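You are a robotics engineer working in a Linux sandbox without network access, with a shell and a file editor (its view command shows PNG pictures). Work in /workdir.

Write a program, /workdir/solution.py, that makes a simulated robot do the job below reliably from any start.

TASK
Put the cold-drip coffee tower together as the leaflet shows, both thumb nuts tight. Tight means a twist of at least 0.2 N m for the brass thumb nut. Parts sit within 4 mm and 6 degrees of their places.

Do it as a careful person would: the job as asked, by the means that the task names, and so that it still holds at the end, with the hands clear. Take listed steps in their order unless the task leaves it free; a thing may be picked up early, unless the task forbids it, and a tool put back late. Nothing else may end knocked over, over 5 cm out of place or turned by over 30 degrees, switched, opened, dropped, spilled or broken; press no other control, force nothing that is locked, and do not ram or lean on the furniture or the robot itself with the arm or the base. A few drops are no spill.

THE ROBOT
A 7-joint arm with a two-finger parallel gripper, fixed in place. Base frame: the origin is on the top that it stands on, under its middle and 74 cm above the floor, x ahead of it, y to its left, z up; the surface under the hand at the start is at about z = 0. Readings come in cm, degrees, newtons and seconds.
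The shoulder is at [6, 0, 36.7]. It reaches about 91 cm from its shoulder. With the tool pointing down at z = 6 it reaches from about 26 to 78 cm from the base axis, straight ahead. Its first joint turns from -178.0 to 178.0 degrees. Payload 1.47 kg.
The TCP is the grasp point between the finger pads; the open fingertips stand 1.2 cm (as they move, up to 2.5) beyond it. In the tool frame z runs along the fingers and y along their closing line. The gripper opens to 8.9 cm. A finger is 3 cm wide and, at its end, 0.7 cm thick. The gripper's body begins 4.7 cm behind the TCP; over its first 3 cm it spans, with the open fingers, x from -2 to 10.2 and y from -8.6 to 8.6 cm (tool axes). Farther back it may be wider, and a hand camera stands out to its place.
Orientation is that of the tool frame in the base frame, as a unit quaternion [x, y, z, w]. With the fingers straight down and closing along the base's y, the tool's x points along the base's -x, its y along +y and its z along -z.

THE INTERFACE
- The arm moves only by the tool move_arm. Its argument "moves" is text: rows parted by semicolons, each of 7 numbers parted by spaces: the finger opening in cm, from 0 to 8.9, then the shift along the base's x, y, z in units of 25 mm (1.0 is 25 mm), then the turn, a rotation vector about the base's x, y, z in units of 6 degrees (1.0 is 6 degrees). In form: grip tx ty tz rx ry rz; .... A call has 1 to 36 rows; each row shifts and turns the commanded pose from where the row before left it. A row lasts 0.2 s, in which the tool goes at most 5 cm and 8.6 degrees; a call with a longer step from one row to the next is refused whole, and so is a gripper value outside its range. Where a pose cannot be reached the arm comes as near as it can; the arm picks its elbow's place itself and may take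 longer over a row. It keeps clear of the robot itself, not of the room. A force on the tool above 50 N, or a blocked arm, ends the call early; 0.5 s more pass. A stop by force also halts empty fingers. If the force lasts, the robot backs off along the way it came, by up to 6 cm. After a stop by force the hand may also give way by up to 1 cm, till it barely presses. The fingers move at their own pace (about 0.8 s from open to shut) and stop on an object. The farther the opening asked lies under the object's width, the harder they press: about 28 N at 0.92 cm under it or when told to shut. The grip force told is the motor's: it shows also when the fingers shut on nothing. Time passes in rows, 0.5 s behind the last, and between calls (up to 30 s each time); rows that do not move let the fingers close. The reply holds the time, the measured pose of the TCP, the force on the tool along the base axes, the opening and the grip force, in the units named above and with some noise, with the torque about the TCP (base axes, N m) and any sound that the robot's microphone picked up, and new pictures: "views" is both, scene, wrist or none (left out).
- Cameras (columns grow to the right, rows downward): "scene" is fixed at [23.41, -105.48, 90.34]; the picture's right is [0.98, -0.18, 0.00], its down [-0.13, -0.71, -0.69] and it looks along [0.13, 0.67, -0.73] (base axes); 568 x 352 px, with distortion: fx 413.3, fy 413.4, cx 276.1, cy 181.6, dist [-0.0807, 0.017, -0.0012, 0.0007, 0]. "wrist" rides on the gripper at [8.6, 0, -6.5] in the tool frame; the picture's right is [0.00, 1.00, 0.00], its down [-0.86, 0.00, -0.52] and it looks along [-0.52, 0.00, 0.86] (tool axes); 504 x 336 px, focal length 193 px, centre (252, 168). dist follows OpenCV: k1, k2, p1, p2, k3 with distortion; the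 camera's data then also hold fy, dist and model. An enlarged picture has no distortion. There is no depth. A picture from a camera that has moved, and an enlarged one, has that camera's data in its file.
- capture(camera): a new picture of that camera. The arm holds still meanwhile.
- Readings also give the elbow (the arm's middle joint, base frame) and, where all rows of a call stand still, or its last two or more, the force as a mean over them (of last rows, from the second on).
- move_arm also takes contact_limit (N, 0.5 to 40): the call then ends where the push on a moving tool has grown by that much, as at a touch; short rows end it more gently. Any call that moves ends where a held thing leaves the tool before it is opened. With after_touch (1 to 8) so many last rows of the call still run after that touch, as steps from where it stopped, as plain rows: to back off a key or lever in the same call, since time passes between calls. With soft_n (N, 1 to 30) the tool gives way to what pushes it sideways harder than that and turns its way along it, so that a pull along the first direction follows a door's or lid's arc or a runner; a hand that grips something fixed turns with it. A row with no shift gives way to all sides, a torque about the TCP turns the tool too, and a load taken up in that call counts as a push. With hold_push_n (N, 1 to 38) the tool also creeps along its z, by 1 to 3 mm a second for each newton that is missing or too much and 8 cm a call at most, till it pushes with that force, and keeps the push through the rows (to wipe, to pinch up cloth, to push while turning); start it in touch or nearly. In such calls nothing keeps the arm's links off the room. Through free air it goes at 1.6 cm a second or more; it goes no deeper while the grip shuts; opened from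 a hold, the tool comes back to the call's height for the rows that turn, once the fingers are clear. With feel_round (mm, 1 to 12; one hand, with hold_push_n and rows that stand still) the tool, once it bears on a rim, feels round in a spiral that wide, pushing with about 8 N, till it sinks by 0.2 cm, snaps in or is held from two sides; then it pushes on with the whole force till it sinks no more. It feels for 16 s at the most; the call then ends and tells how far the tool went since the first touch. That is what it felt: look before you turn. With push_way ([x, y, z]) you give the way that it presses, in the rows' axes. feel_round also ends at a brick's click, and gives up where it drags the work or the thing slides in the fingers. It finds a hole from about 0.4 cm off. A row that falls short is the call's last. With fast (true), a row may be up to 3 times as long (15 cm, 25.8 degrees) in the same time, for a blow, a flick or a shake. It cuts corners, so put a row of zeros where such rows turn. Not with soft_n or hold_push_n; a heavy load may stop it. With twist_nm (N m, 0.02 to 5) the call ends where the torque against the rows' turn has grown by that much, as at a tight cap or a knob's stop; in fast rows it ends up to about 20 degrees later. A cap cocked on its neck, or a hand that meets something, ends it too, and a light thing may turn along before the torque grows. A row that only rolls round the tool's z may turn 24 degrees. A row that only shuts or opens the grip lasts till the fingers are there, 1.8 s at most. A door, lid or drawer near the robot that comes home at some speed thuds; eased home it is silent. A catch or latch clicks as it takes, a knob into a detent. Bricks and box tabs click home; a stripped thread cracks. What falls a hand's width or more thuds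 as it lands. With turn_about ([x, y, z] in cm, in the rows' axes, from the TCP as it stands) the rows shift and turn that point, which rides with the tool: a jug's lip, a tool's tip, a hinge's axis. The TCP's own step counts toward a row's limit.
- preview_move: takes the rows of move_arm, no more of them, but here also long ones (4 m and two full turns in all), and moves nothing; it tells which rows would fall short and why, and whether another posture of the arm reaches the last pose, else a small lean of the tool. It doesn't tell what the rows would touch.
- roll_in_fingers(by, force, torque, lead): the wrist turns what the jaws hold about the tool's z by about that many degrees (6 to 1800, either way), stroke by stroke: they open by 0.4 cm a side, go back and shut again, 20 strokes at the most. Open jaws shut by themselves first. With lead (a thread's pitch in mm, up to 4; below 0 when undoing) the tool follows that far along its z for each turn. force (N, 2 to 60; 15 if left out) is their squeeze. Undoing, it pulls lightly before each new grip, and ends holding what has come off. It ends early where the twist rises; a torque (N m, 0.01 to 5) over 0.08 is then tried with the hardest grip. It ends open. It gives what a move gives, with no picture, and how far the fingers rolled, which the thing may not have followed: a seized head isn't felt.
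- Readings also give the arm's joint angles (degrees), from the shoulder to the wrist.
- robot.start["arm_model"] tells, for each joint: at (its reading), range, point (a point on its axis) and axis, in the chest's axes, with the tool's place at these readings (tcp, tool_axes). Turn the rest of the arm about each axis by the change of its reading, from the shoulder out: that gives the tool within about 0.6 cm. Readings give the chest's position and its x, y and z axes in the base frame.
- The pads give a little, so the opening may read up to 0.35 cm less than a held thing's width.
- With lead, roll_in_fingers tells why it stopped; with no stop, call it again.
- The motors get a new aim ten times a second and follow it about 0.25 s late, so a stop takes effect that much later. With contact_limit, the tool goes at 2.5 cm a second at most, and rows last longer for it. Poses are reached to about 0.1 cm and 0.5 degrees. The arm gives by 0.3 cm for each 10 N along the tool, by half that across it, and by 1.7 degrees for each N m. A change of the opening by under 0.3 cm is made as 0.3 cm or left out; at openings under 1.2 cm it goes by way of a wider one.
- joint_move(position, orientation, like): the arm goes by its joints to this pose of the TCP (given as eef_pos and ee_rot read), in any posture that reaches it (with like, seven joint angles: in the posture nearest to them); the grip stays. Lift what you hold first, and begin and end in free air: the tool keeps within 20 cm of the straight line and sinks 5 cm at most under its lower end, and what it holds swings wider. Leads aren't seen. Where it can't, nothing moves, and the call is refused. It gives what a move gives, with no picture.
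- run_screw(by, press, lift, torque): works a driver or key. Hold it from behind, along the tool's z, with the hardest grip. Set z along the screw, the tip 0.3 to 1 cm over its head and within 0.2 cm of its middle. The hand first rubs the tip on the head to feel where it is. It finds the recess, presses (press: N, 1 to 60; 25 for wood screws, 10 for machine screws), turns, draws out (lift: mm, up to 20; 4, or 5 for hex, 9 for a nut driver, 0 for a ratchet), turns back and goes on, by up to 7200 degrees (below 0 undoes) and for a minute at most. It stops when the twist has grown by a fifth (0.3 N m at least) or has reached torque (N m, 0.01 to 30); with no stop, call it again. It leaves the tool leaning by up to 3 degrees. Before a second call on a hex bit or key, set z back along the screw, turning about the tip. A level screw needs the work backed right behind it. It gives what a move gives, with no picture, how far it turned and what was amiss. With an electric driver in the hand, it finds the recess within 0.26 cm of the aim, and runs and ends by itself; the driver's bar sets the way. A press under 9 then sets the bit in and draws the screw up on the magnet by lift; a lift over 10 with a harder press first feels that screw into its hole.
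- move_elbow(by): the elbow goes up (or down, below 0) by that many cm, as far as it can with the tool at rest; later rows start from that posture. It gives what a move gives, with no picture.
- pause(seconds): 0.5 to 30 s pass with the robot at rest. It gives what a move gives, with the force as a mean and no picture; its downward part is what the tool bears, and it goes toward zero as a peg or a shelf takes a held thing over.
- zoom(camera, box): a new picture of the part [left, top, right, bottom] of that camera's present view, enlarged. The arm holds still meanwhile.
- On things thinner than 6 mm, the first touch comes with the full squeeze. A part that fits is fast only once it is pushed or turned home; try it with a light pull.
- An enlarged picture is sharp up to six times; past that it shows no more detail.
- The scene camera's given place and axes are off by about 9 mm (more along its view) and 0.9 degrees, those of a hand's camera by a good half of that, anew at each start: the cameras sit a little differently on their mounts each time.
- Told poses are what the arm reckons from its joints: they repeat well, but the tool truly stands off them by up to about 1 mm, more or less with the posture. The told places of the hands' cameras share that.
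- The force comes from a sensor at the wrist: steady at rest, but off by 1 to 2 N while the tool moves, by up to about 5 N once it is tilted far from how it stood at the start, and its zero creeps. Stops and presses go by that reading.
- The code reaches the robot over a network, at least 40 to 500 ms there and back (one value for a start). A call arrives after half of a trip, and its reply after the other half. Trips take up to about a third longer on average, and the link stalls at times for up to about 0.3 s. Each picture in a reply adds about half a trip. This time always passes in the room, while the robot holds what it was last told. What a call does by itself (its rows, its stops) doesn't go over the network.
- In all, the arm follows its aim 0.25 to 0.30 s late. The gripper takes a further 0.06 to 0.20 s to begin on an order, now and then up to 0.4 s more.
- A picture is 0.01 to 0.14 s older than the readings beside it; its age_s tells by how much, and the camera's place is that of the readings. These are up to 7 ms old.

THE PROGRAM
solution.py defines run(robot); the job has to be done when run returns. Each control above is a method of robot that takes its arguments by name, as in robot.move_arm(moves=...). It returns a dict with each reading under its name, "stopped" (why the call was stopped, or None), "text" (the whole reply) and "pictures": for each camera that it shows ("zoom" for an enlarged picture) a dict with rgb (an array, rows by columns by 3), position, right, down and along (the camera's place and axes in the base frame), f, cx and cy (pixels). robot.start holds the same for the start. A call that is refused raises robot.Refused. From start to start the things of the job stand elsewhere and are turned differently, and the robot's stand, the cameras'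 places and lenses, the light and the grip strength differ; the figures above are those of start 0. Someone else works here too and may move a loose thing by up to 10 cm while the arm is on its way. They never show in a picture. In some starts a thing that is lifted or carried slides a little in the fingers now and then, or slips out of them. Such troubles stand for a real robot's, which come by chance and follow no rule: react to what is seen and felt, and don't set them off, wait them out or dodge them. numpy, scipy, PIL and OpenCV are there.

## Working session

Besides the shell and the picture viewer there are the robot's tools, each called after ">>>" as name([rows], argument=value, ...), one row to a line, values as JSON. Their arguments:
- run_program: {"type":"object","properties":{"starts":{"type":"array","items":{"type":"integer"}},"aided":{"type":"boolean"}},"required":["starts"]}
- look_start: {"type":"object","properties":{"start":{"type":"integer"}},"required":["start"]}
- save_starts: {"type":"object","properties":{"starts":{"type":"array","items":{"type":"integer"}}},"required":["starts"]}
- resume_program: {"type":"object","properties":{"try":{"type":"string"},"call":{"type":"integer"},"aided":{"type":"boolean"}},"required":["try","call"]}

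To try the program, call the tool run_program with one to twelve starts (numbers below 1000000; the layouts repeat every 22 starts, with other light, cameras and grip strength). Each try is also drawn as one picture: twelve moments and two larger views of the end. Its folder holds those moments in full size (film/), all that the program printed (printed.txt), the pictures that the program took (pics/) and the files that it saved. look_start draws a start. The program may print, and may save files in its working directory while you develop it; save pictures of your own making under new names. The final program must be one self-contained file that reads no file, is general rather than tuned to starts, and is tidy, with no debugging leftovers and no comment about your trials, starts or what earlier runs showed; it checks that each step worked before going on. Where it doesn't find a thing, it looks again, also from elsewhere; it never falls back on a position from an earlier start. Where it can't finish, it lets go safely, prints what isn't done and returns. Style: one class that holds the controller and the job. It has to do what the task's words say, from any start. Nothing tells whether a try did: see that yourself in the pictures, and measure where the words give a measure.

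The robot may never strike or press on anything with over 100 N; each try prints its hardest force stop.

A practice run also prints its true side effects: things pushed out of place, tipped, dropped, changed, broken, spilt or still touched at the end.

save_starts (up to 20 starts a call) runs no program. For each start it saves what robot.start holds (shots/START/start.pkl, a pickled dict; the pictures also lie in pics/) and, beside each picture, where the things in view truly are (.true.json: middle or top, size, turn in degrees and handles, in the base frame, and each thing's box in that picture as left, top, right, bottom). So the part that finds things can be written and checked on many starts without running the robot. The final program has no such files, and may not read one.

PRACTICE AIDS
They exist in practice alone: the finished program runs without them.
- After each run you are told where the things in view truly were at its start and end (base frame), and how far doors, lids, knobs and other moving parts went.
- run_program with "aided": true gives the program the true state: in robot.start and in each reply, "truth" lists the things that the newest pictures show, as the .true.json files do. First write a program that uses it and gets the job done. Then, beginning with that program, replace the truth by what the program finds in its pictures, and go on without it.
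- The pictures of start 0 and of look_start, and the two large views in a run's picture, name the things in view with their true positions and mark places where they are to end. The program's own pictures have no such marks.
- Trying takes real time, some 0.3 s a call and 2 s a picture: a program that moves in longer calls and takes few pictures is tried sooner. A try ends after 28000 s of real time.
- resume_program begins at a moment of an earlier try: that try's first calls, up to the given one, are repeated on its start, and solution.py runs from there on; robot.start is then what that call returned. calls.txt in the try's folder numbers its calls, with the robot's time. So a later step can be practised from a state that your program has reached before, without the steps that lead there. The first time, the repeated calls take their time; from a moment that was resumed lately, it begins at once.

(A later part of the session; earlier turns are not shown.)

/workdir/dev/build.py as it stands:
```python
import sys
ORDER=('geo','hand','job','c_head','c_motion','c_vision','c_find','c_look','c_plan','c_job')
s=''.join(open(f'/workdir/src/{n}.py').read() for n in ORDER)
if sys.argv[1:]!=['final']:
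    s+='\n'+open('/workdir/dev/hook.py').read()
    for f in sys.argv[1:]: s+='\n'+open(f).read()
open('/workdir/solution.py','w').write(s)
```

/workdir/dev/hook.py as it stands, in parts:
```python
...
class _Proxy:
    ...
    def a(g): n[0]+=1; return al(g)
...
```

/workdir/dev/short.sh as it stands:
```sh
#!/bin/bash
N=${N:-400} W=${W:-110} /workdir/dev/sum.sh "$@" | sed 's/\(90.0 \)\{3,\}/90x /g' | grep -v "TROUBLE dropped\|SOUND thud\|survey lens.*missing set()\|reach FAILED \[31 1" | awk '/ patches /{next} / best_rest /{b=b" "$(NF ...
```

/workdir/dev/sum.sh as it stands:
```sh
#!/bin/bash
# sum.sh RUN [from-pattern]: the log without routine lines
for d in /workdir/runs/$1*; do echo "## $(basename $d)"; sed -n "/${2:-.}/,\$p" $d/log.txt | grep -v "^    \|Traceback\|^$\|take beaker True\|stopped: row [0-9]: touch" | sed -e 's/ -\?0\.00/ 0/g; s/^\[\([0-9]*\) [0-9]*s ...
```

>>> run_program(starts=[103,86,73,75,76,77,78,79,80,82,83,84])

```text
start 103: the program ran to its end; ended at 1733 s after 696 calls; force stops 0; side effects: none; picture: runs/048_start103/film.png
truly, at the start (base frame, cm): coffee tower stand middle [45.9, 4.3, 12.1], turned -159.0 degrees; clear beaker middle [68.9, 18.4, 3.4], turned 30.0 degrees; dark shelf middle [79.8, 8.8, 0.7], turned -108.0 degrees; amber grounds cup middle [48.6, 20.5, 3.7], turned 19.0 degrees; coffee filter middle [59.8, 18.7, 3.0], turned 22.0 degrees; pale shelf middle [23.0, -1.5, 0.7], turned 159.0 degrees; blue water tank middle [28.0, 15.3, 4.6], turned -129.0 degrees; wooden tank lid middle [17.9, 12.5, 1.0], turned 81.0 degrees; brass drip valve middle [41.4, 20.6, 0.7], turned 161.0 degrees; brass thumb nut middle [25.1, 25.3, 0.8], turned 15.0 degrees; brass thumb nut middle [66.6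, 9.4, 0.8], turned 166.0 degrees; leaflet middle [73.0, -23.8, 13.3], turned 173.0 degrees
truly, at the end (base frame, cm): coffee tower stand middle [45.9, 4.3, 12.1], turned -159.0 degrees; clear beaker middle [45.9, 4.3, 5.8], turned -10.0 degrees; dark shelf middle [45.9, 4.3, 12.1], turned -159.0 degrees; pale shelf middle [45.9, 4.3, 22.1], turned -159.0 degrees; blue water tank middle [45.9, 4.3, 24.8], turned -36.0 degrees; wooden tank lid middle [45.9, 4.3, 29.7], turned -7.0 degrees; brass drip valve middle [45.8, 4.3, 27.8], turned -36.0 degrees
Trying again: the lid slipped out of the fingers.
The tower is together and both nuts are tight.

start 86: the program ran to its end; ended at 1543 s after 669 calls; force stops 0; side effects: none; picture: runs/048_start86/film.png
truly, at the start (base frame, cm): coffee tower stand middle [39.9, -33.6, 12.1], turned -39.0 degrees; clear beaker middle [22.0, -34.5, 3.4], turned 81.0 degrees; dark shelf middle [27.4, -10.1, 0.7], turned 170.0 degrees; amber grounds cup middle [7.1, -20.4, 3.7], turned 10.0 degrees; coffee filter middle [16.2, -28.9, 3.0], turned -136.0 degrees; pale shelf middle [69.0, -44.0, 0.7], turned -67.0 degrees; blue water tank middle [28.6, -46.2, 4.6], turned 63.0 degrees; wooden tank lid middle [41.5, -52.9, 1.0], turned 154.0 degrees; brass drip valve middle [54.2, -53.6, 0.7], turned 162.0 degrees; brass thumb nut middle [56.3, -31.3, 0.8], turned 148.0 degrees; brass thumb nut middle [50.8, -24.2, 0.8], turned -86.0 degrees
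truly, at the end (base frame, cm): coffee tower stand middle [39.9, -33.6, 12.1], turned -39.0 degrees; clear beaker middle [39.9, -33.6, 5.8], turned 66.0 degrees; dark shelf middle [39.9, -33.6, 12.1], turned -39.0 degrees; amber grounds cup middle [39.8, -33.6, 13.9], turned 135.0 degrees; coffee filter middle [39.9, -33.6, 16.2], turned -115.0 degrees; pale shelf middle [39.9, -33.6, 22.1], turned -39.0 degrees; blue water tank middle [39.8, -33.6, 24.8], turned 84.0 degrees; wooden tank lid middle [39.8, -33.5, 29.7], turned 174.0 degrees; brass drip valve middle [39.7, -33.5, 27.8], turned -162.0 degrees; brass thumb nut middle [45.2, -37.9, 23.6], turned -172.0 degrees; brass thumb nut middle [34.6, -29.3, 23.6], turned -160.0 degrees; leaflet middle [37.0, 16.2, 13.3], turned -37.0 degrees
Trying again: the dark shelf slipped out of the fingers.
Trying again: the nut 2 slipped out of the fingers.
The tower is together and both nuts are tight.

start 73: the program ran to its end; ended at 1272 s after 608 calls; force stops 0; side effects: none; picture: runs/048_start73/film.png
truly, at the start (base frame, cm): coffee tower stand middle [48.3, -17.4, 12.1], turned 131.0 degrees; clear beaker middle [40.0, -35.9, 3.4], turned 29.0 degrees; dark shelf middle [75.1, -32.3, 0.7], turned 20.0 degrees; amber grounds cup middle [67.8, -18.0, 3.7], turned 139.0 degrees; coffee filter middle [72.3, -10.5, 3.0], turned 173.0 degrees; pale shelf middle [36.2, 2.4, 0.7], turned 133.0 degrees; blue water tank middle [60.9, -7.4, 4.6], turned -110.0 degrees; wooden tank lid middle [52.2, 1.6, 1.0], turned -42.0 degrees; brass drip valve middle [30.2, 17.3, 0.7], turned 84.0 degrees; brass thumb nut middle [47.1, -31.7, 0.8], turned -83.0 degrees; brass thumb nut middle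 [32.4, -20.3, 0.8], turned 114.0 degrees; wooden valve holder middle [43.5, 12.4, 2.0], turned 140.0 degrees; tall bamboo post middle [9.2, 26.9, 9.4], turned 140.0 degrees; red strainer middle [18.0, 33.6, 2.5], turned 135.0 degrees
truly, at the end (base frame, cm): coffee tower stand middle [48.3, -17.4, 12.1], turned 130.0 degrees; clear beaker middle [48.3, -17.3, 5.8], turned 52.0 degrees; dark shelf middle [48.3, -17.4, 12.1], turned -49.0 degrees; amber grounds cup middle [48.3, -17.3, 13.9], turned 138.0 degrees; pale shelf middle [48.4, -17.4, 22.1], turned 130.0 degrees; blue water tank middle [48.2, -17.3, 24.8], turned -124.0 degrees; wooden tank lid middle [48.1, -17.4, 29.7], turned -56.0 degrees; brass drip valve middle [48.1, -17.4, 27.8], turned -154.0 degrees; brass thumb nut middle [52.7, -22.5, 23.6], turned -139.0 degrees; brass thumb nut middle [43.8, -12.2, 23.6], turned 95.0 degrees
The tower is together and both nuts are tight.

start 75: the program ran to its end; ended at 1584 s after 736 calls; force stops 0; side effects: none; picture: runs/048_start75/film.png
truly, at the start (base frame, cm): coffee tower stand middle [45.6, 26.0, 12.1], turned -176.0 degrees; clear beaker middle [84.6, 26.3, 3.4], turned -32.0 degrees; dark shelf middle [65.4, 20.4, 0.7], turned -53.0 degrees; amber grounds cup middle [72.5, 37.1, 3.7], turned 24.0 degrees; coffee filter middle [47.5, 40.2, 3.0], turned 13.0 degrees; pale shelf middle [22.9, 24.1, 0.7], turned 178.0 degrees; blue water tank middle [33.6, 44.7, 4.6], turned 3.0 degrees; wooden tank lid middle [10.4, 40.8, 1.0], turned 23.0 degrees; brass drip valve middle [26.3, 34.8, 0.7], turned 131.0 degrees; brass thumb nut middle [41.4, 14.1, 0.8], turned 41.0 degrees; brass thumb nut middle [50.5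, 12.3, 0.8], turned -30.0 degrees; wooden valve holder middle [22.0, 39.5, 2.0], turned -175.0 degrees; red strainer middle [-11.0, 36.5, 2.5], turned 180.0 degrees; tall bamboo post middle [-12.5, 25.5, 9.4], turned -175.0 degrees
truly, at the end (base frame, cm): coffee tower stand middle [45.6, 26.0, 12.1], turned -176.0 degrees; clear beaker middle [45.7, 26.0, 5.8], turned 69.0 degrees; dark shelf middle [45.7, 26.0, 12.1], turned 4.0 degrees; amber grounds cup middle [45.7, 25.9, 13.9], turned -140.0 degrees; coffee filter middle [45.6, 26.0, 16.2], turned -19.0 degrees; pale shelf middle [45.6, 26.1, 22.1], turned -176.0 degrees; blue water tank middle [45.6, 26.0, 24.8], turned -6.0 degrees; wooden tank lid middle [45.7, 26.0, 29.7], turned -32.0 degrees; brass drip valve middle [45.6, 26.0, 27.8], turned -119.0 degrees; brass thumb nut middle [52.4, 26.5, 23.6], turned 29.0 degrees; brass thumb nut middle [38.8, 25.6, 23.6], turned -13.0 degrees
Trying again: the nut 1 slipped out of the fingers.
The tower is together and both nuts are tight.

start 76: the program ran to its end; ended at 1357 s after 643 calls; force stops 0; side effects: none; picture: runs/048_start76/film.png
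truly, at the start (base frame, cm): coffee tower stand middle [45.8, 17.1, 12.1], turned 16.0 degrees; clear beaker middle [53.6, 35.2, 3.4], turned 10.0 degrees; dark shelf middle [73.8, 23.0, 0.7], turned -21.0 degrees; amber grounds cup middle [71.2, 33.5, 3.7], turned 13.0 degrees; coffee filter middle [65.8, 7.0, 3.0], turned 17.0 degrees; pale shelf middle [20.8, 14.4, 0.7], turned -180.0 degrees; blue water tank middle [42.3, 33.1, 4.6], turned -85.0 degrees; wooden tank lid middle [8.9, 34.9, 1.0], turned 16.0 degrees; brass drip valve middle [38.4, 41.6, 0.7], turned 52.0 degrees; brass thumb nut middle [67.9, 41.9, 0.8], turned -17.0 degrees; brass thumb nut middle [29.9, 35.1, 0.8], turned 44.0 degrees; wooden valve holder middle [22.0, 39.5, 2.0], turned -175.0 degrees; tall bamboo post middle [-12.5, 25.5, 9.4], turned -175.0 degrees; red strainer middle [-11.0, 36.5, 2.5], turned 180.0 degrees; tallest bamboo post middle [-19.5, 16.8, 11.5], turned -171.0 degrees
truly, at the end (base frame, cm): coffee tower stand middle [45.8, 17.1, 12.1], turned 16.0 degrees; clear beaker middle [45.8, 17.1, 5.8], turned 25.0 degrees; dark shelf middle [45.9, 17.1, 12.1], turned 16.0 degrees; amber grounds cup middle [45.8, 17.2, 13.9], turned 29.0 degrees; pale shelf middle [45.8, 17.1, 22.1], turned 15.0 degrees; blue water tank middle [45.8, 17.0, 24.8], turned -105.0 degrees; wooden tank lid middle [45.8, 17.1, 29.7], turned 18.0 degrees; brass drip valve middle [45.8, 17.0, 27.8], turned -11.0 degrees; brass thumb nut middle [52.4, 19.0, 23.6], turned 25.0 degrees
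Trying again: the nut 2 slipped out of the fingers.
The tower is together and both nuts are tight.

start 77: the program ran to its end; ended at 1300 s after 618 calls; force stops 0; side effects: none; picture: runs/048_start77/film.png
truly, at the start (base frame, cm): coffee tower stand middle [46.9, 13.2, 12.1], turned -103.0 degrees; clear beaker middle [51.1, 32.0, 3.4], turned 126.0 degrees; dark shelf middle [76.1, 22.4, 0.7], turned 169.0 degrees; amber grounds cup middle [73.8, 35.2, 3.7], turned -39.0 degrees; coffee filter middle [54.3, 42.8, 3.0], turned -157.0 degrees; pale shelf middle [24.3, 17.0, 0.7], turned -179.0 degrees; blue water tank middle [34.1, 33.7, 4.6], turned -169.0 degrees; wooden tank lid middle [10.0, 27.7, 1.0], turned 86.0 degrees; brass drip valve middle [31.6, 43.0, 0.7], turned 65.0 degrees; brass thumb nut middle [47.7, 41.0, 0.8], turned 92.0 degrees; brass thumb nut middle [41.6, 31.0, 0.8], turned 23.0 degrees; wooden valve holder middle [22.0, 39.5, 2.0], turned -175.0 degrees
truly, at the end (base frame, cm): coffee tower stand middle [46.9, 13.2, 12.1], turned -103.0 degrees; clear beaker middle [46.9, 13.2, 5.8], turned 132.0 degrees; dark shelf middle [46.9, 13.2, 12.1], turned -103.0 degrees; amber grounds cup middle [46.9, 13.2, 13.9], turned 37.0 degrees; pale shelf middle [47.0, 13.2, 22.1], turned 77.0 degrees; blue water tank middle [47.0, 13.1, 24.8], turned 163.0 degrees; wooden tank lid middle [46.9, 13.1, 29.7], turned -5.0 degrees; brass drip valve middle [46.9, 13.1, 27.8], turned -22.0 degrees; brass thumb nut middle [48.4, 19.8, 23.6], turned 34.0 degrees
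The tower is together and both nuts are tight.

start 78: the program ran to its end; ended at 1532 s after 622 calls; force stops 0; side effects: none; picture: runs/048_start78/film.png
truly, at the start (base frame, cm): coffee tower stand middle [10.4, -28.1, 12.1], turned 6.0 degrees; clear beaker middle [37.0, -28.5, 3.4], turned -97.0 degrees; dark shelf middle [14.5, -58.4, 0.7], turned 71.0 degrees; amber grounds cup middle [18.3, -42.6, 3.7], turned -176.0 degrees; coffee filter middle [27.8, -52.3, 3.0], turned 62.0 degrees; pale shelf middle [26.5, -21.4, 0.7], turned -91.0 degrees; blue water tank middle [31.0, -6.5, 4.6], turned -91.0 degrees; wooden tank lid middle [27.4, 10.2, 1.0], turned -151.0 degrees; brass drip valve middle [35.6, -14.7, 0.7], turned 70.0 degrees; brass thumb nut middle [34.3, -20.9, 0.8], turned -37.0 degrees; brass thumb nut middle [33.8, -40.5, 0.8], turned -78.0 degrees; leaflet middle [-4.6, -69.1, 13.3], turned 90.0 degrees
truly, at the end (base frame, cm): coffee tower stand middle [10.4, -28.0, 12.1], turned 7.0 degrees; clear beaker middle [10.4, -28.1, 5.8], turned 125.0 degrees; dark shelf middle [10.3, -28.0, 12.1], turned 7.0 degrees; amber grounds cup middle [10.4, -28.1, 13.9], turned -131.0 degrees; pale shelf middle [10.4, -28.1, 22.1], turned -173.0 degrees; blue water tank middle [10.4, -28.0, 24.8], turned -156.0 degrees; wooden tank lid middle [10.4, -28.1, 29.7], turned 159.0 degrees; brass drip valve middle [10.4, -28.1, 27.8], turned -171.0 degrees; brass thumb nut middle [17.2, -27.2, 23.6], turned -96.0 degrees; brass thumb nut middle [3.6, -28.8, 23.6], turned -44.0 degrees
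The tower is together and both nuts are tight.

start 79: the program ran to its end; ended at 1362 s after 602 calls; force stops 0; side effects: none; picture: runs/048_start79/film.png
truly, at the start (base frame, cm): coffee tower stand middle [41.2, -12.0, 12.1], turned 130.0 degrees; clear beaker middle [54.3, -32.7, 3.4], turned 43.0 degrees; dark shelf middle [59.2, -25.4, 0.7], turned 140.0 degrees; amber grounds cup middle [58.9, 5.1, 3.7], turned -21.0 degrees; coffee filter middle [71.0, -21.0, 3.0], turned -3.0 degrees; pale shelf middle [25.4, 12.4, 0.7], turned 140.0 degrees; blue water tank middle [36.0, 14.8, 4.6], turned -11.0 degrees; wooden tank lid middle [28.6, 31.4, 1.0], turned -24.0 degrees; brass drip valve middle [42.0, 25.2, 0.8], turned -131.0 degrees; brass thumb nut middle [28.4, -3.3, 0.8], turned 6.0 degrees; brass thumb nut middle [43.0, 11.6, 0.8], turned 28.0 degrees; wooden valve holder middle [39.9, 22.9, 2.0], turned 139.0 degrees
truly, at the end (base frame, cm): coffee tower stand middle [41.2, -12.0, 12.1], turned 130.0 degrees; clear beaker middle [41.3, -12.0, 5.8], turned 43.0 degrees; dark shelf middle [41.2, -12.0, 12.1], turned 130.0 degrees; amber grounds cup middle [41.2, -12.0, 13.9], turned -7.0 degrees; coffee filter middle [41.2, -12.0, 16.2], turned 66.0 degrees; pale shelf middle [41.3, -12.0, 22.1], turned 130.0 degrees; blue water tank middle [41.3, -12.0, 24.8], turned -49.0 degrees; wooden tank lid middle [41.2, -12.0, 29.7], turned -87.0 degrees; brass drip valve middle [41.2, -12.0, 27.9], turned -150.0 degrees; brass thumb nut middle [36.9, -6.8, 23.6], turned -66.0 degrees; brass thumb nut middle [45.6, -17.2, 23.6], turned 9.0 degrees
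The tower is together and both nuts are tight.

start 80: the program ran to its end; ended at 1510 s after 719 calls; force stops 0; side effects: none; picture: runs/048_start80/film.png
truly, at the start (base frame, cm): coffee tower stand middle [39.6, -3.7, 12.1], turned 172.0 degrees; clear beaker middle [61.2, -13.3, 3.4], turned 125.0 degrees; dark shelf middle [54.9, -23.6, 0.7], turned -43.0 degrees; amber grounds cup middle [66.3, -4.4, 3.7], turned -134.0 degrees; coffee filter middle [76.3, -10.7, 3.0], turned 82.0 degrees; pale shelf middle [22.1, 14.7, 0.7], turned 135.0 degrees; blue water tank middle [25.3, 23.5, 4.6], turned 52.0 degrees; wooden tank lid middle [34.5, 15.5, 1.0], turned 19.0 degrees; brass drip valve middle [49.0, 9.7, 0.7], turned 15.0 degrees; brass thumb nut middle [74.0, -19.0, 0.8], turned -104.0 degrees; brass thumb nut middle [60.1, 1.5, 0.8], turned 51.0 degrees; wooden valve holder middle [36.4, 26.5, 2.0], turned 140.0 degrees; leaflet middle [40.2, -40.5, 13.3], turned 142.0 degrees
truly, at the end (base frame, cm): coffee tower stand middle [39.6, -3.6, 12.1], turned 173.0 degrees; clear beaker middle [39.7, -3.6, 5.8], turned 153.0 degrees; dark shelf middle [39.7, -3.6, 12.1], turned -7.0 degrees; amber grounds cup middle [39.6, -3.6, 13.9], turned -174.0 degrees; pale shelf middle [39.7, -3.6, 22.1], turned -8.0 degrees; blue water tank middle [39.7, -3.7, 24.8], turned -1.0 degrees; wooden tank lid middle [39.7, -3.6, 29.7], turned -37.0 degrees; brass drip valve middle [39.6, -3.6, 27.9], turned 22.0 degrees; brass thumb nut middle [46.4, -4.5, 23.6], turned -156.0 degrees
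Trying again: the filter slipped out of the fingers.
The tower is together and both nuts are tight.

start 82: the program ran to its end; ended at 1481 s after 631 calls; force stops 0; side effects: none; picture: runs/048_start82/film.png
truly, at the start (base frame, cm): coffee tower stand middle [53.6, 25.5, 12.1], turned -85.0 degrees; clear beaker middle [82.0, 36.6, 3.4], turned 175.0 degrees; dark shelf middle [72.6, 24.5, 0.7], turned -160.0 degrees; amber grounds cup middle [50.8, 41.5, 3.7], turned -9.0 degrees; coffee filter middle [54.1, 7.8, 3.0], turned 10.0 degrees; pale shelf middle [31.4, 9.6, 0.7], turned -163.0 degrees; blue water tank middle [12.1, 27.6, 4.6], turned -174.0 degrees; wooden tank lid middle [24.4, 25.2, 1.0], turned 9.0 degrees; brass drip valve middle [35.2, 22.2, 0.7], turned 53.0 degrees; brass thumb nut middle [41.9, 41.0, 0.8], turned 9.0 degrees; brass thumb nut middle [62.5, 41.4, 0.8], turned 31.0 degrees; leaflet middle [80.4, -2.0, 13.3], turned 178.0 degrees
truly, at the end (base frame, cm): coffee tower stand middle [53.7, 25.3, 12.1], turned -86.0 degrees; clear beaker middle [53.8, 25.4, 5.8], turned 90.0 degrees; dark shelf middle [53.8, 25.4, 12.1], turned -86.0 degrees; amber grounds cup middle [53.8, 25.4, 13.9], turned 12.0 degrees; coffee filter middle [54.0, 25.4, 16.2], turned 56.0 degrees; pale shelf middle [53.8, 25.4, 22.1], turned -86.0 degrees; blue water tank middle [53.8, 25.4, 24.8], turned 147.0 degrees; wooden tank lid middle [53.7, 25.4, 29.7], turned 18.0 degrees; brass drip valve middle [53.8, 25.4, 27.8], turned -149.0 degrees; brass thumb nut middle [54.1, 18.6, 23.6], turned -10.0 degrees; brass thumb nut middle [53.3, 32.1, 23.6], turned 119.0 degrees
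The tower is together and both nuts are tight.

start 83: the program ran to its end; ended at 1510 s after 650 calls; force stops 0; side effects: none; picture: runs/048_start83/film.png
truly, at the start (base frame, cm): coffee tower stand middle [45.7, -14.9, 12.1], turned 107.0 degrees; clear beaker middle [74.3, -35.4, 3.4], turned -110.0 degrees; dark shelf middle [64.6, -31.9, 0.7], turned -133.0 degrees; amber grounds cup middle [58.9, -6.2, 3.7], turned 83.0 degrees; coffee filter middle [29.5, -26.9, 3.0], turned 82.0 degrees; pale shelf middle [20.5, -12.0, 0.7], turned 142.0 degrees; blue water tank middle [36.1, 5.2, 4.6], turned -45.0 degrees; wooden tank lid middle [23.0, 7.8, 1.0], turned 91.0 degrees; brass drip valve middle [18.4, 23.2, 0.7], turned -109.0 degrees; brass thumb nut middle [29.4, -2.2, 0.8], turned 175.0 degrees; brass thumb nut middle [50.4, 1.5, 0.8], turned 148.0 degrees
truly, at the end (base frame, cm): coffee tower stand middle [45.7, -14.9, 12.1], turned 107.0 degrees; clear beaker middle [45.7, -14.9, 5.8], turned -147.0 degrees; dark shelf middle [45.7, -14.9, 12.1], turned 107.0 degrees; amber grounds cup middle [45.8, -14.9, 13.9], turned 70.0 degrees; coffee filter middle [45.8, -14.9, 16.2], turned 57.0 degrees; pale shelf middle [45.8, -14.9, 22.1], turned 107.0 degrees; blue water tank middle [45.8, -14.9, 24.8], turned -82.0 degrees; wooden tank lid middle [45.8, -14.9, 29.7], turned 66.0 degrees; brass drip valve middle [45.7, -14.9, 27.8], turned 1.0 degrees; brass thumb nut middle [43.7, -8.4, 23.6], turned 35.0 degrees; brass thumb nut middle [47.7, -21.4, 23.6], turned -173.0 degrees
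The tower is together and both nuts are tight.

start 84: the program ran to its end; ended at 1347 s after 603 calls; force stops 0; side effects: none; picture: runs/048_start84/film.png
truly, at the start (base frame, cm): coffee tower stand middle [39.6, -6.3, 12.1], turned 66.0 degrees; clear beaker middle [71.6, -14.2, 3.4], turned 87.0 degrees; dark shelf middle [52.4, -24.5, 0.7], turned -60.0 degrees; amber grounds cup middle [59.6, -13.5, 3.7], turned 131.0 degrees; coffee filter middle [58.8, 1.0, 3.0], turned 67.0 degrees; pale shelf middle [20.5, 16.2, 0.7], turned 115.0 degrees; blue water tank middle [35.1, 9.8, 4.6], turned -132.0 degrees; wooden tank lid middle [25.2, 29.5, 1.0], turned -152.0 degrees; brass drip valve middle [41.1, 19.1, 0.7], turned 154.0 degrees; brass thumb nut middle [62.0, -34.8, 0.8], turned 82.0 degrees; brass thumb nut middle [43.4, 11.1, 0.8], turned -58.0 degrees; leaflet middle [48.6, -48.3, 13.3], turned 128.0 degrees
truly, at the end (base frame, cm): coffee tower stand middle [39.5, -6.3, 12.1], turned 66.0 degrees; clear beaker middle [39.5, -6.2, 5.8], turned -171.0 degrees; dark shelf middle [39.6, -6.3, 12.1], turned 66.0 degrees; amber grounds cup middle [39.6, -6.3, 13.9], turned 174.0 degrees; coffee filter middle [39.6, -6.3, 16.2], turned 86.0 degrees; pale shelf middle [39.6, -6.3, 22.1], turned 66.0 degrees; blue water tank middle [39.6, -6.3, 24.8], turned -150.0 degrees; wooden tank lid middle [39.6, -6.2, 29.7], turned -159.0 degrees; brass drip valve middle [39.7, -6.2, 27.8], turned -103.0 degrees; brass thumb nut middle [42.3, 0.0, 23.6], turned 62.0 degrees; brass thumb nut middle [36.8, -12.5, 23.6], turned -80.0 degrees
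The tower is together and both nuts are tight.
```

```bash
cd /workdir; H=200 dev/short.sh 048 | grep "##\|BINDS\|TROUBLE\|tries\|force\|FAILED\|False\|stopped.*arm" | grep -v "slipped" | cut -c1-100 | awk '/^##/{s=substr($2,10); next} {print s": "$0}' | head -40; python3 -c "
from PIL import Image
im=Image.open('runs/048_start103/film.png'); print(im.size); w,h=im.size; im.crop((0,int(h*0.55),w,h)).save('v/a.png')"
```

```text
75: 169 insert tries 2
76: 266 reach FAILED [31 26 31 -4 -20 -10]
76: 266 reach FAILED [31 26 37 -4 -20 -10]
76: 287 insert tries 2
77: 133 insert tries 2
77: 306 insert tries 2
78: 214 reach FAILED [24 -73 28 -0 -0 -41]
78: 214 reach FAILED [24 -73 34 -0 -0 -41]
78: 285 reach FAILED [23 -93 30 -0 -0 -9]
78: 285 reach FAILED [23 -93 36 -0 -0 -9]
78: 309 insert tries 2
78: 413 reach FAILED [24 -65 30 0 0 -12]
78: 413 reach FAILED [24 -65 36 0 0 -12]
80: 142 inspect cup False q0.09 [0.00 0 0]
80: 154 take cup False F0.1
80: 207 reach FAILED [29 -13 34 7 -8 42]
80: 207 reach FAILED [29 -13 40 7 -8 42]
80: 246 take filter False F0.0
80: 259 take filter False F0.0
82: 165 inspect cup False q0.13 [0.00 0 0]
82: 177 take cup False F0.0
82: 316 insert tries 2
83: 157 insert tries 2
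83: 396 reach FAILED [33 -12 30 -0 -20 -1]
83: 396 reach FAILED [33 -12 36 -0 -20 -1]
84: 223 reach FAILED [24 -9 30 29 -8 75]
84: 223 reach FAILED [24 -9 36 29 -8 75]
84: 263 reach FAILED [27 -23 30 -0 -0 5]
84: 263 reach FAILED [27 -23 36 -0 -0 5]
84: 288 insert tries 2
86: 151 inspect cup False q0.04 [0.00 0 0]
86: 164 take cup False F0.1
(1280, 1000)
```

View /workdir/v/a.png

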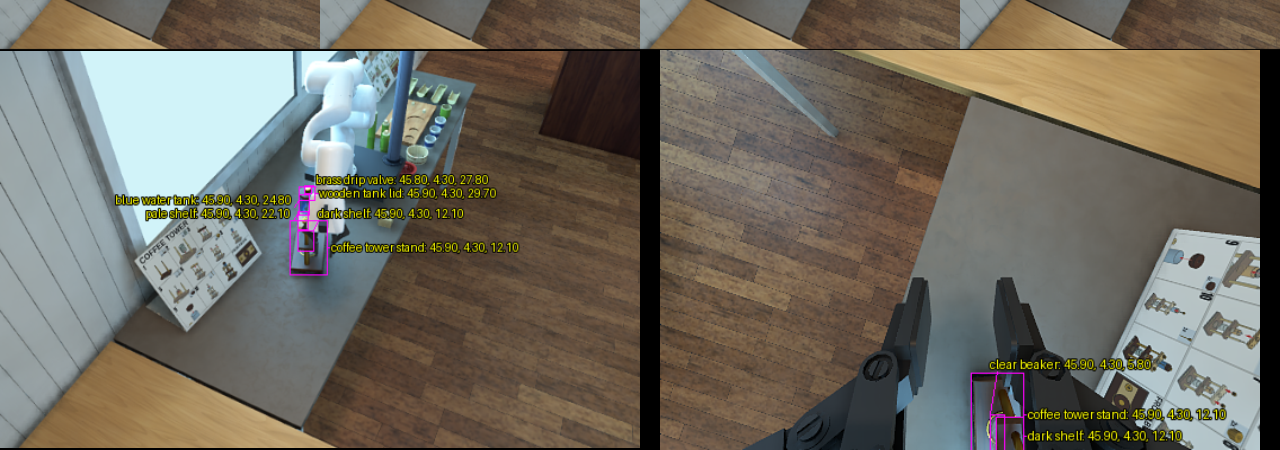

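```bash
cd /workdir; cp -r src src_bak11; python3 dev/build.py final; python3 dev/undefined.py; awk 'length>120' solution.py; cp solution.py final_v2.py; diff final_v1.py solution.py | grep '^>' | cut -c1-130; grep -n "open(\|pickle\|truth\|hook" solution.py; wc solution.py
```

```text
undefined set()
unused top {'run'}
unused methods {'__init__'}
unknown self. set()
> def hold(cost, width, low, band, along, skew=0, pitches=range(-60, 41, 10), steady=True):
>     """A place for the pads on a resting part.
> 
>     along: how far along the table; skew: how far off square they stand; steady: whether the part can be fitted so
>     """
>     return Record(cost=cost, width=width, low=low, band=band, along=along, skew=skew, pitches=pitches,
>                   steady=steady and not skew)
>         across = [hold(x ** 2 / 12, part.width, part.low, part.band, x, steady=abs(x) < 5) for x in part.offsets]
>         return across + hole_and_end
>                 grips.append(Record(cost=spot.cost + awkward, width=spot.width, steady=spot.steady,
>         self.recognised = True  # whether it looked as it should when it was last measured
>         stepped = [[np.r_[at[:2], z, at[3:]] for at, z in ((start, low), (middle, low), (middle, high), (goal, high))]
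>                    for middle in start + np.outer((0.3, 0.5, 0.7), goal - start) for low in start[2] + np.array([4, 7])
>                    for high in max(start[2], goal[2]) + np.arange(0, 17, 4) if self.held and high > low + 5]
>         yield plain + stepped
>         """Stations of the joints that lead to a posture well clear of everything, the best way first.
> 
>         That is a short one which does not carry a part high up far out, where the table may end.
>         """
>         cloud, opening, rated = self.obstacles(), self.reading["gripper_width"], []
>             ways = [[self.joints, goal]]
>                 gap, height = self.clearance(tools, opening, cloud, self.load)
>                 gap = np.min([gap, height, arm_gap(joints, cloud)], axis=0)
>                     fall = bool(self.held) * lack(HOVER + 4, height) * lack(-12, self.outside(tools[:, :3, 3]))
>                     rated.append(((1 + 4 * lack(gap, wanted) ** 3 + astray / 3 + fall / 60).sum(), way))
>             rated.sort(key=lambda pair: pair[0])
>             while rated and rated[0][0] < 250:  # else look for a better one first
>                 yield rated.pop(0)[1]
>         yield from (way for _, way in rated)
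>         half, fits = shape_of(name).height / 2, []
>                 fits.append(self.refine(name, place, views, self.freedom(name, place), slack=(0.25, 0.12, 0.06, 0.04)))
>         place, share = max(fits, key=lambda fit: fit[1])
>         return place, self.rating(name, place, share, views)
>                         far = np.linalg.norm(self.eye(view) - point) + np.linalg.norm((station - self.aim)[:3, 3]) / 12
>                         rated.append((cost + far + 12 * (over is not tool), station))
>             others = [self.search(name, nudge(place, np.outer(turns, LEVEL[2])), level_grid(1.2, 0.1), [view], 0.15)]
>             if name in self.fallen - {"valve", *self.done}:  # it may lie end for end, or upside down
>                 under = np.r_[points[:, :2].mean(axis=0), place[2, 3] - resting(name, rest_of(name, place))[2, 3]]
>                 others.append(self.best_rest(name, under, [view])[0])
>             fits = [self.refine(name, other, [view], self.freedom(name, other), hold=2) for other in others]
>             other, better = max(fits, key=lambda fit: fit[1])
>                 fitted, share = other, better
>         self.recognised = share > 0.45
>         if self.recognised:
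>     def choose_grasp(self, name, targets, rises, steady=True):
>             if steady and not grip.steady:
>         threaded = "shelf" in name and np.linalg.norm((place - self.parts["stand"])[:2, 3]) < 2
>         lift = max(HOVER, threaded * (shape_of("stand").height + 2 - place[2, 3]))
>         path = raised(self.aim, np.arange(0, lift + 0.1, 1))
>         """Bring the held part to a nearby pose as exactly as the arm's steps allow. Its place, or None if it binds."""
>                 free = self.slide(goal @ inverse(self.in_hand), 1.0, contact_limit=7)
>                 free = self.shift(error[:3], 1.0, contact_limit=7)
>             if not free:
>                 return None
>         if name in self.fallen and not self.recognised:
>             raise Trouble(f"the {name} does not sit in the fingers as it should")
>         self.slide(raised(target, height) @ inverse(self.in_hand), 1.0, contact_limit=7)
>             if (place := self.align(raised(trial, height))) is None:
>                 break
>             above, top = place[2, 3] - target[2, 3] - part.drop, self.tool[2, 3]
>             askew = part.period and tilt_of(self.measure_held()) > 1.5
>             if askew or not len(self.rank_places(target[None], rises_of(name))):  # it has slid, and needs a new grip
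>                 break
>         self.shift(max(part.entry + 2 - height, 1) * EZ, 0.5)
>             self.find_tower()
>             self.parts[name] = self.seats(name)[0]
 1777 12163 98664 solution.py
```

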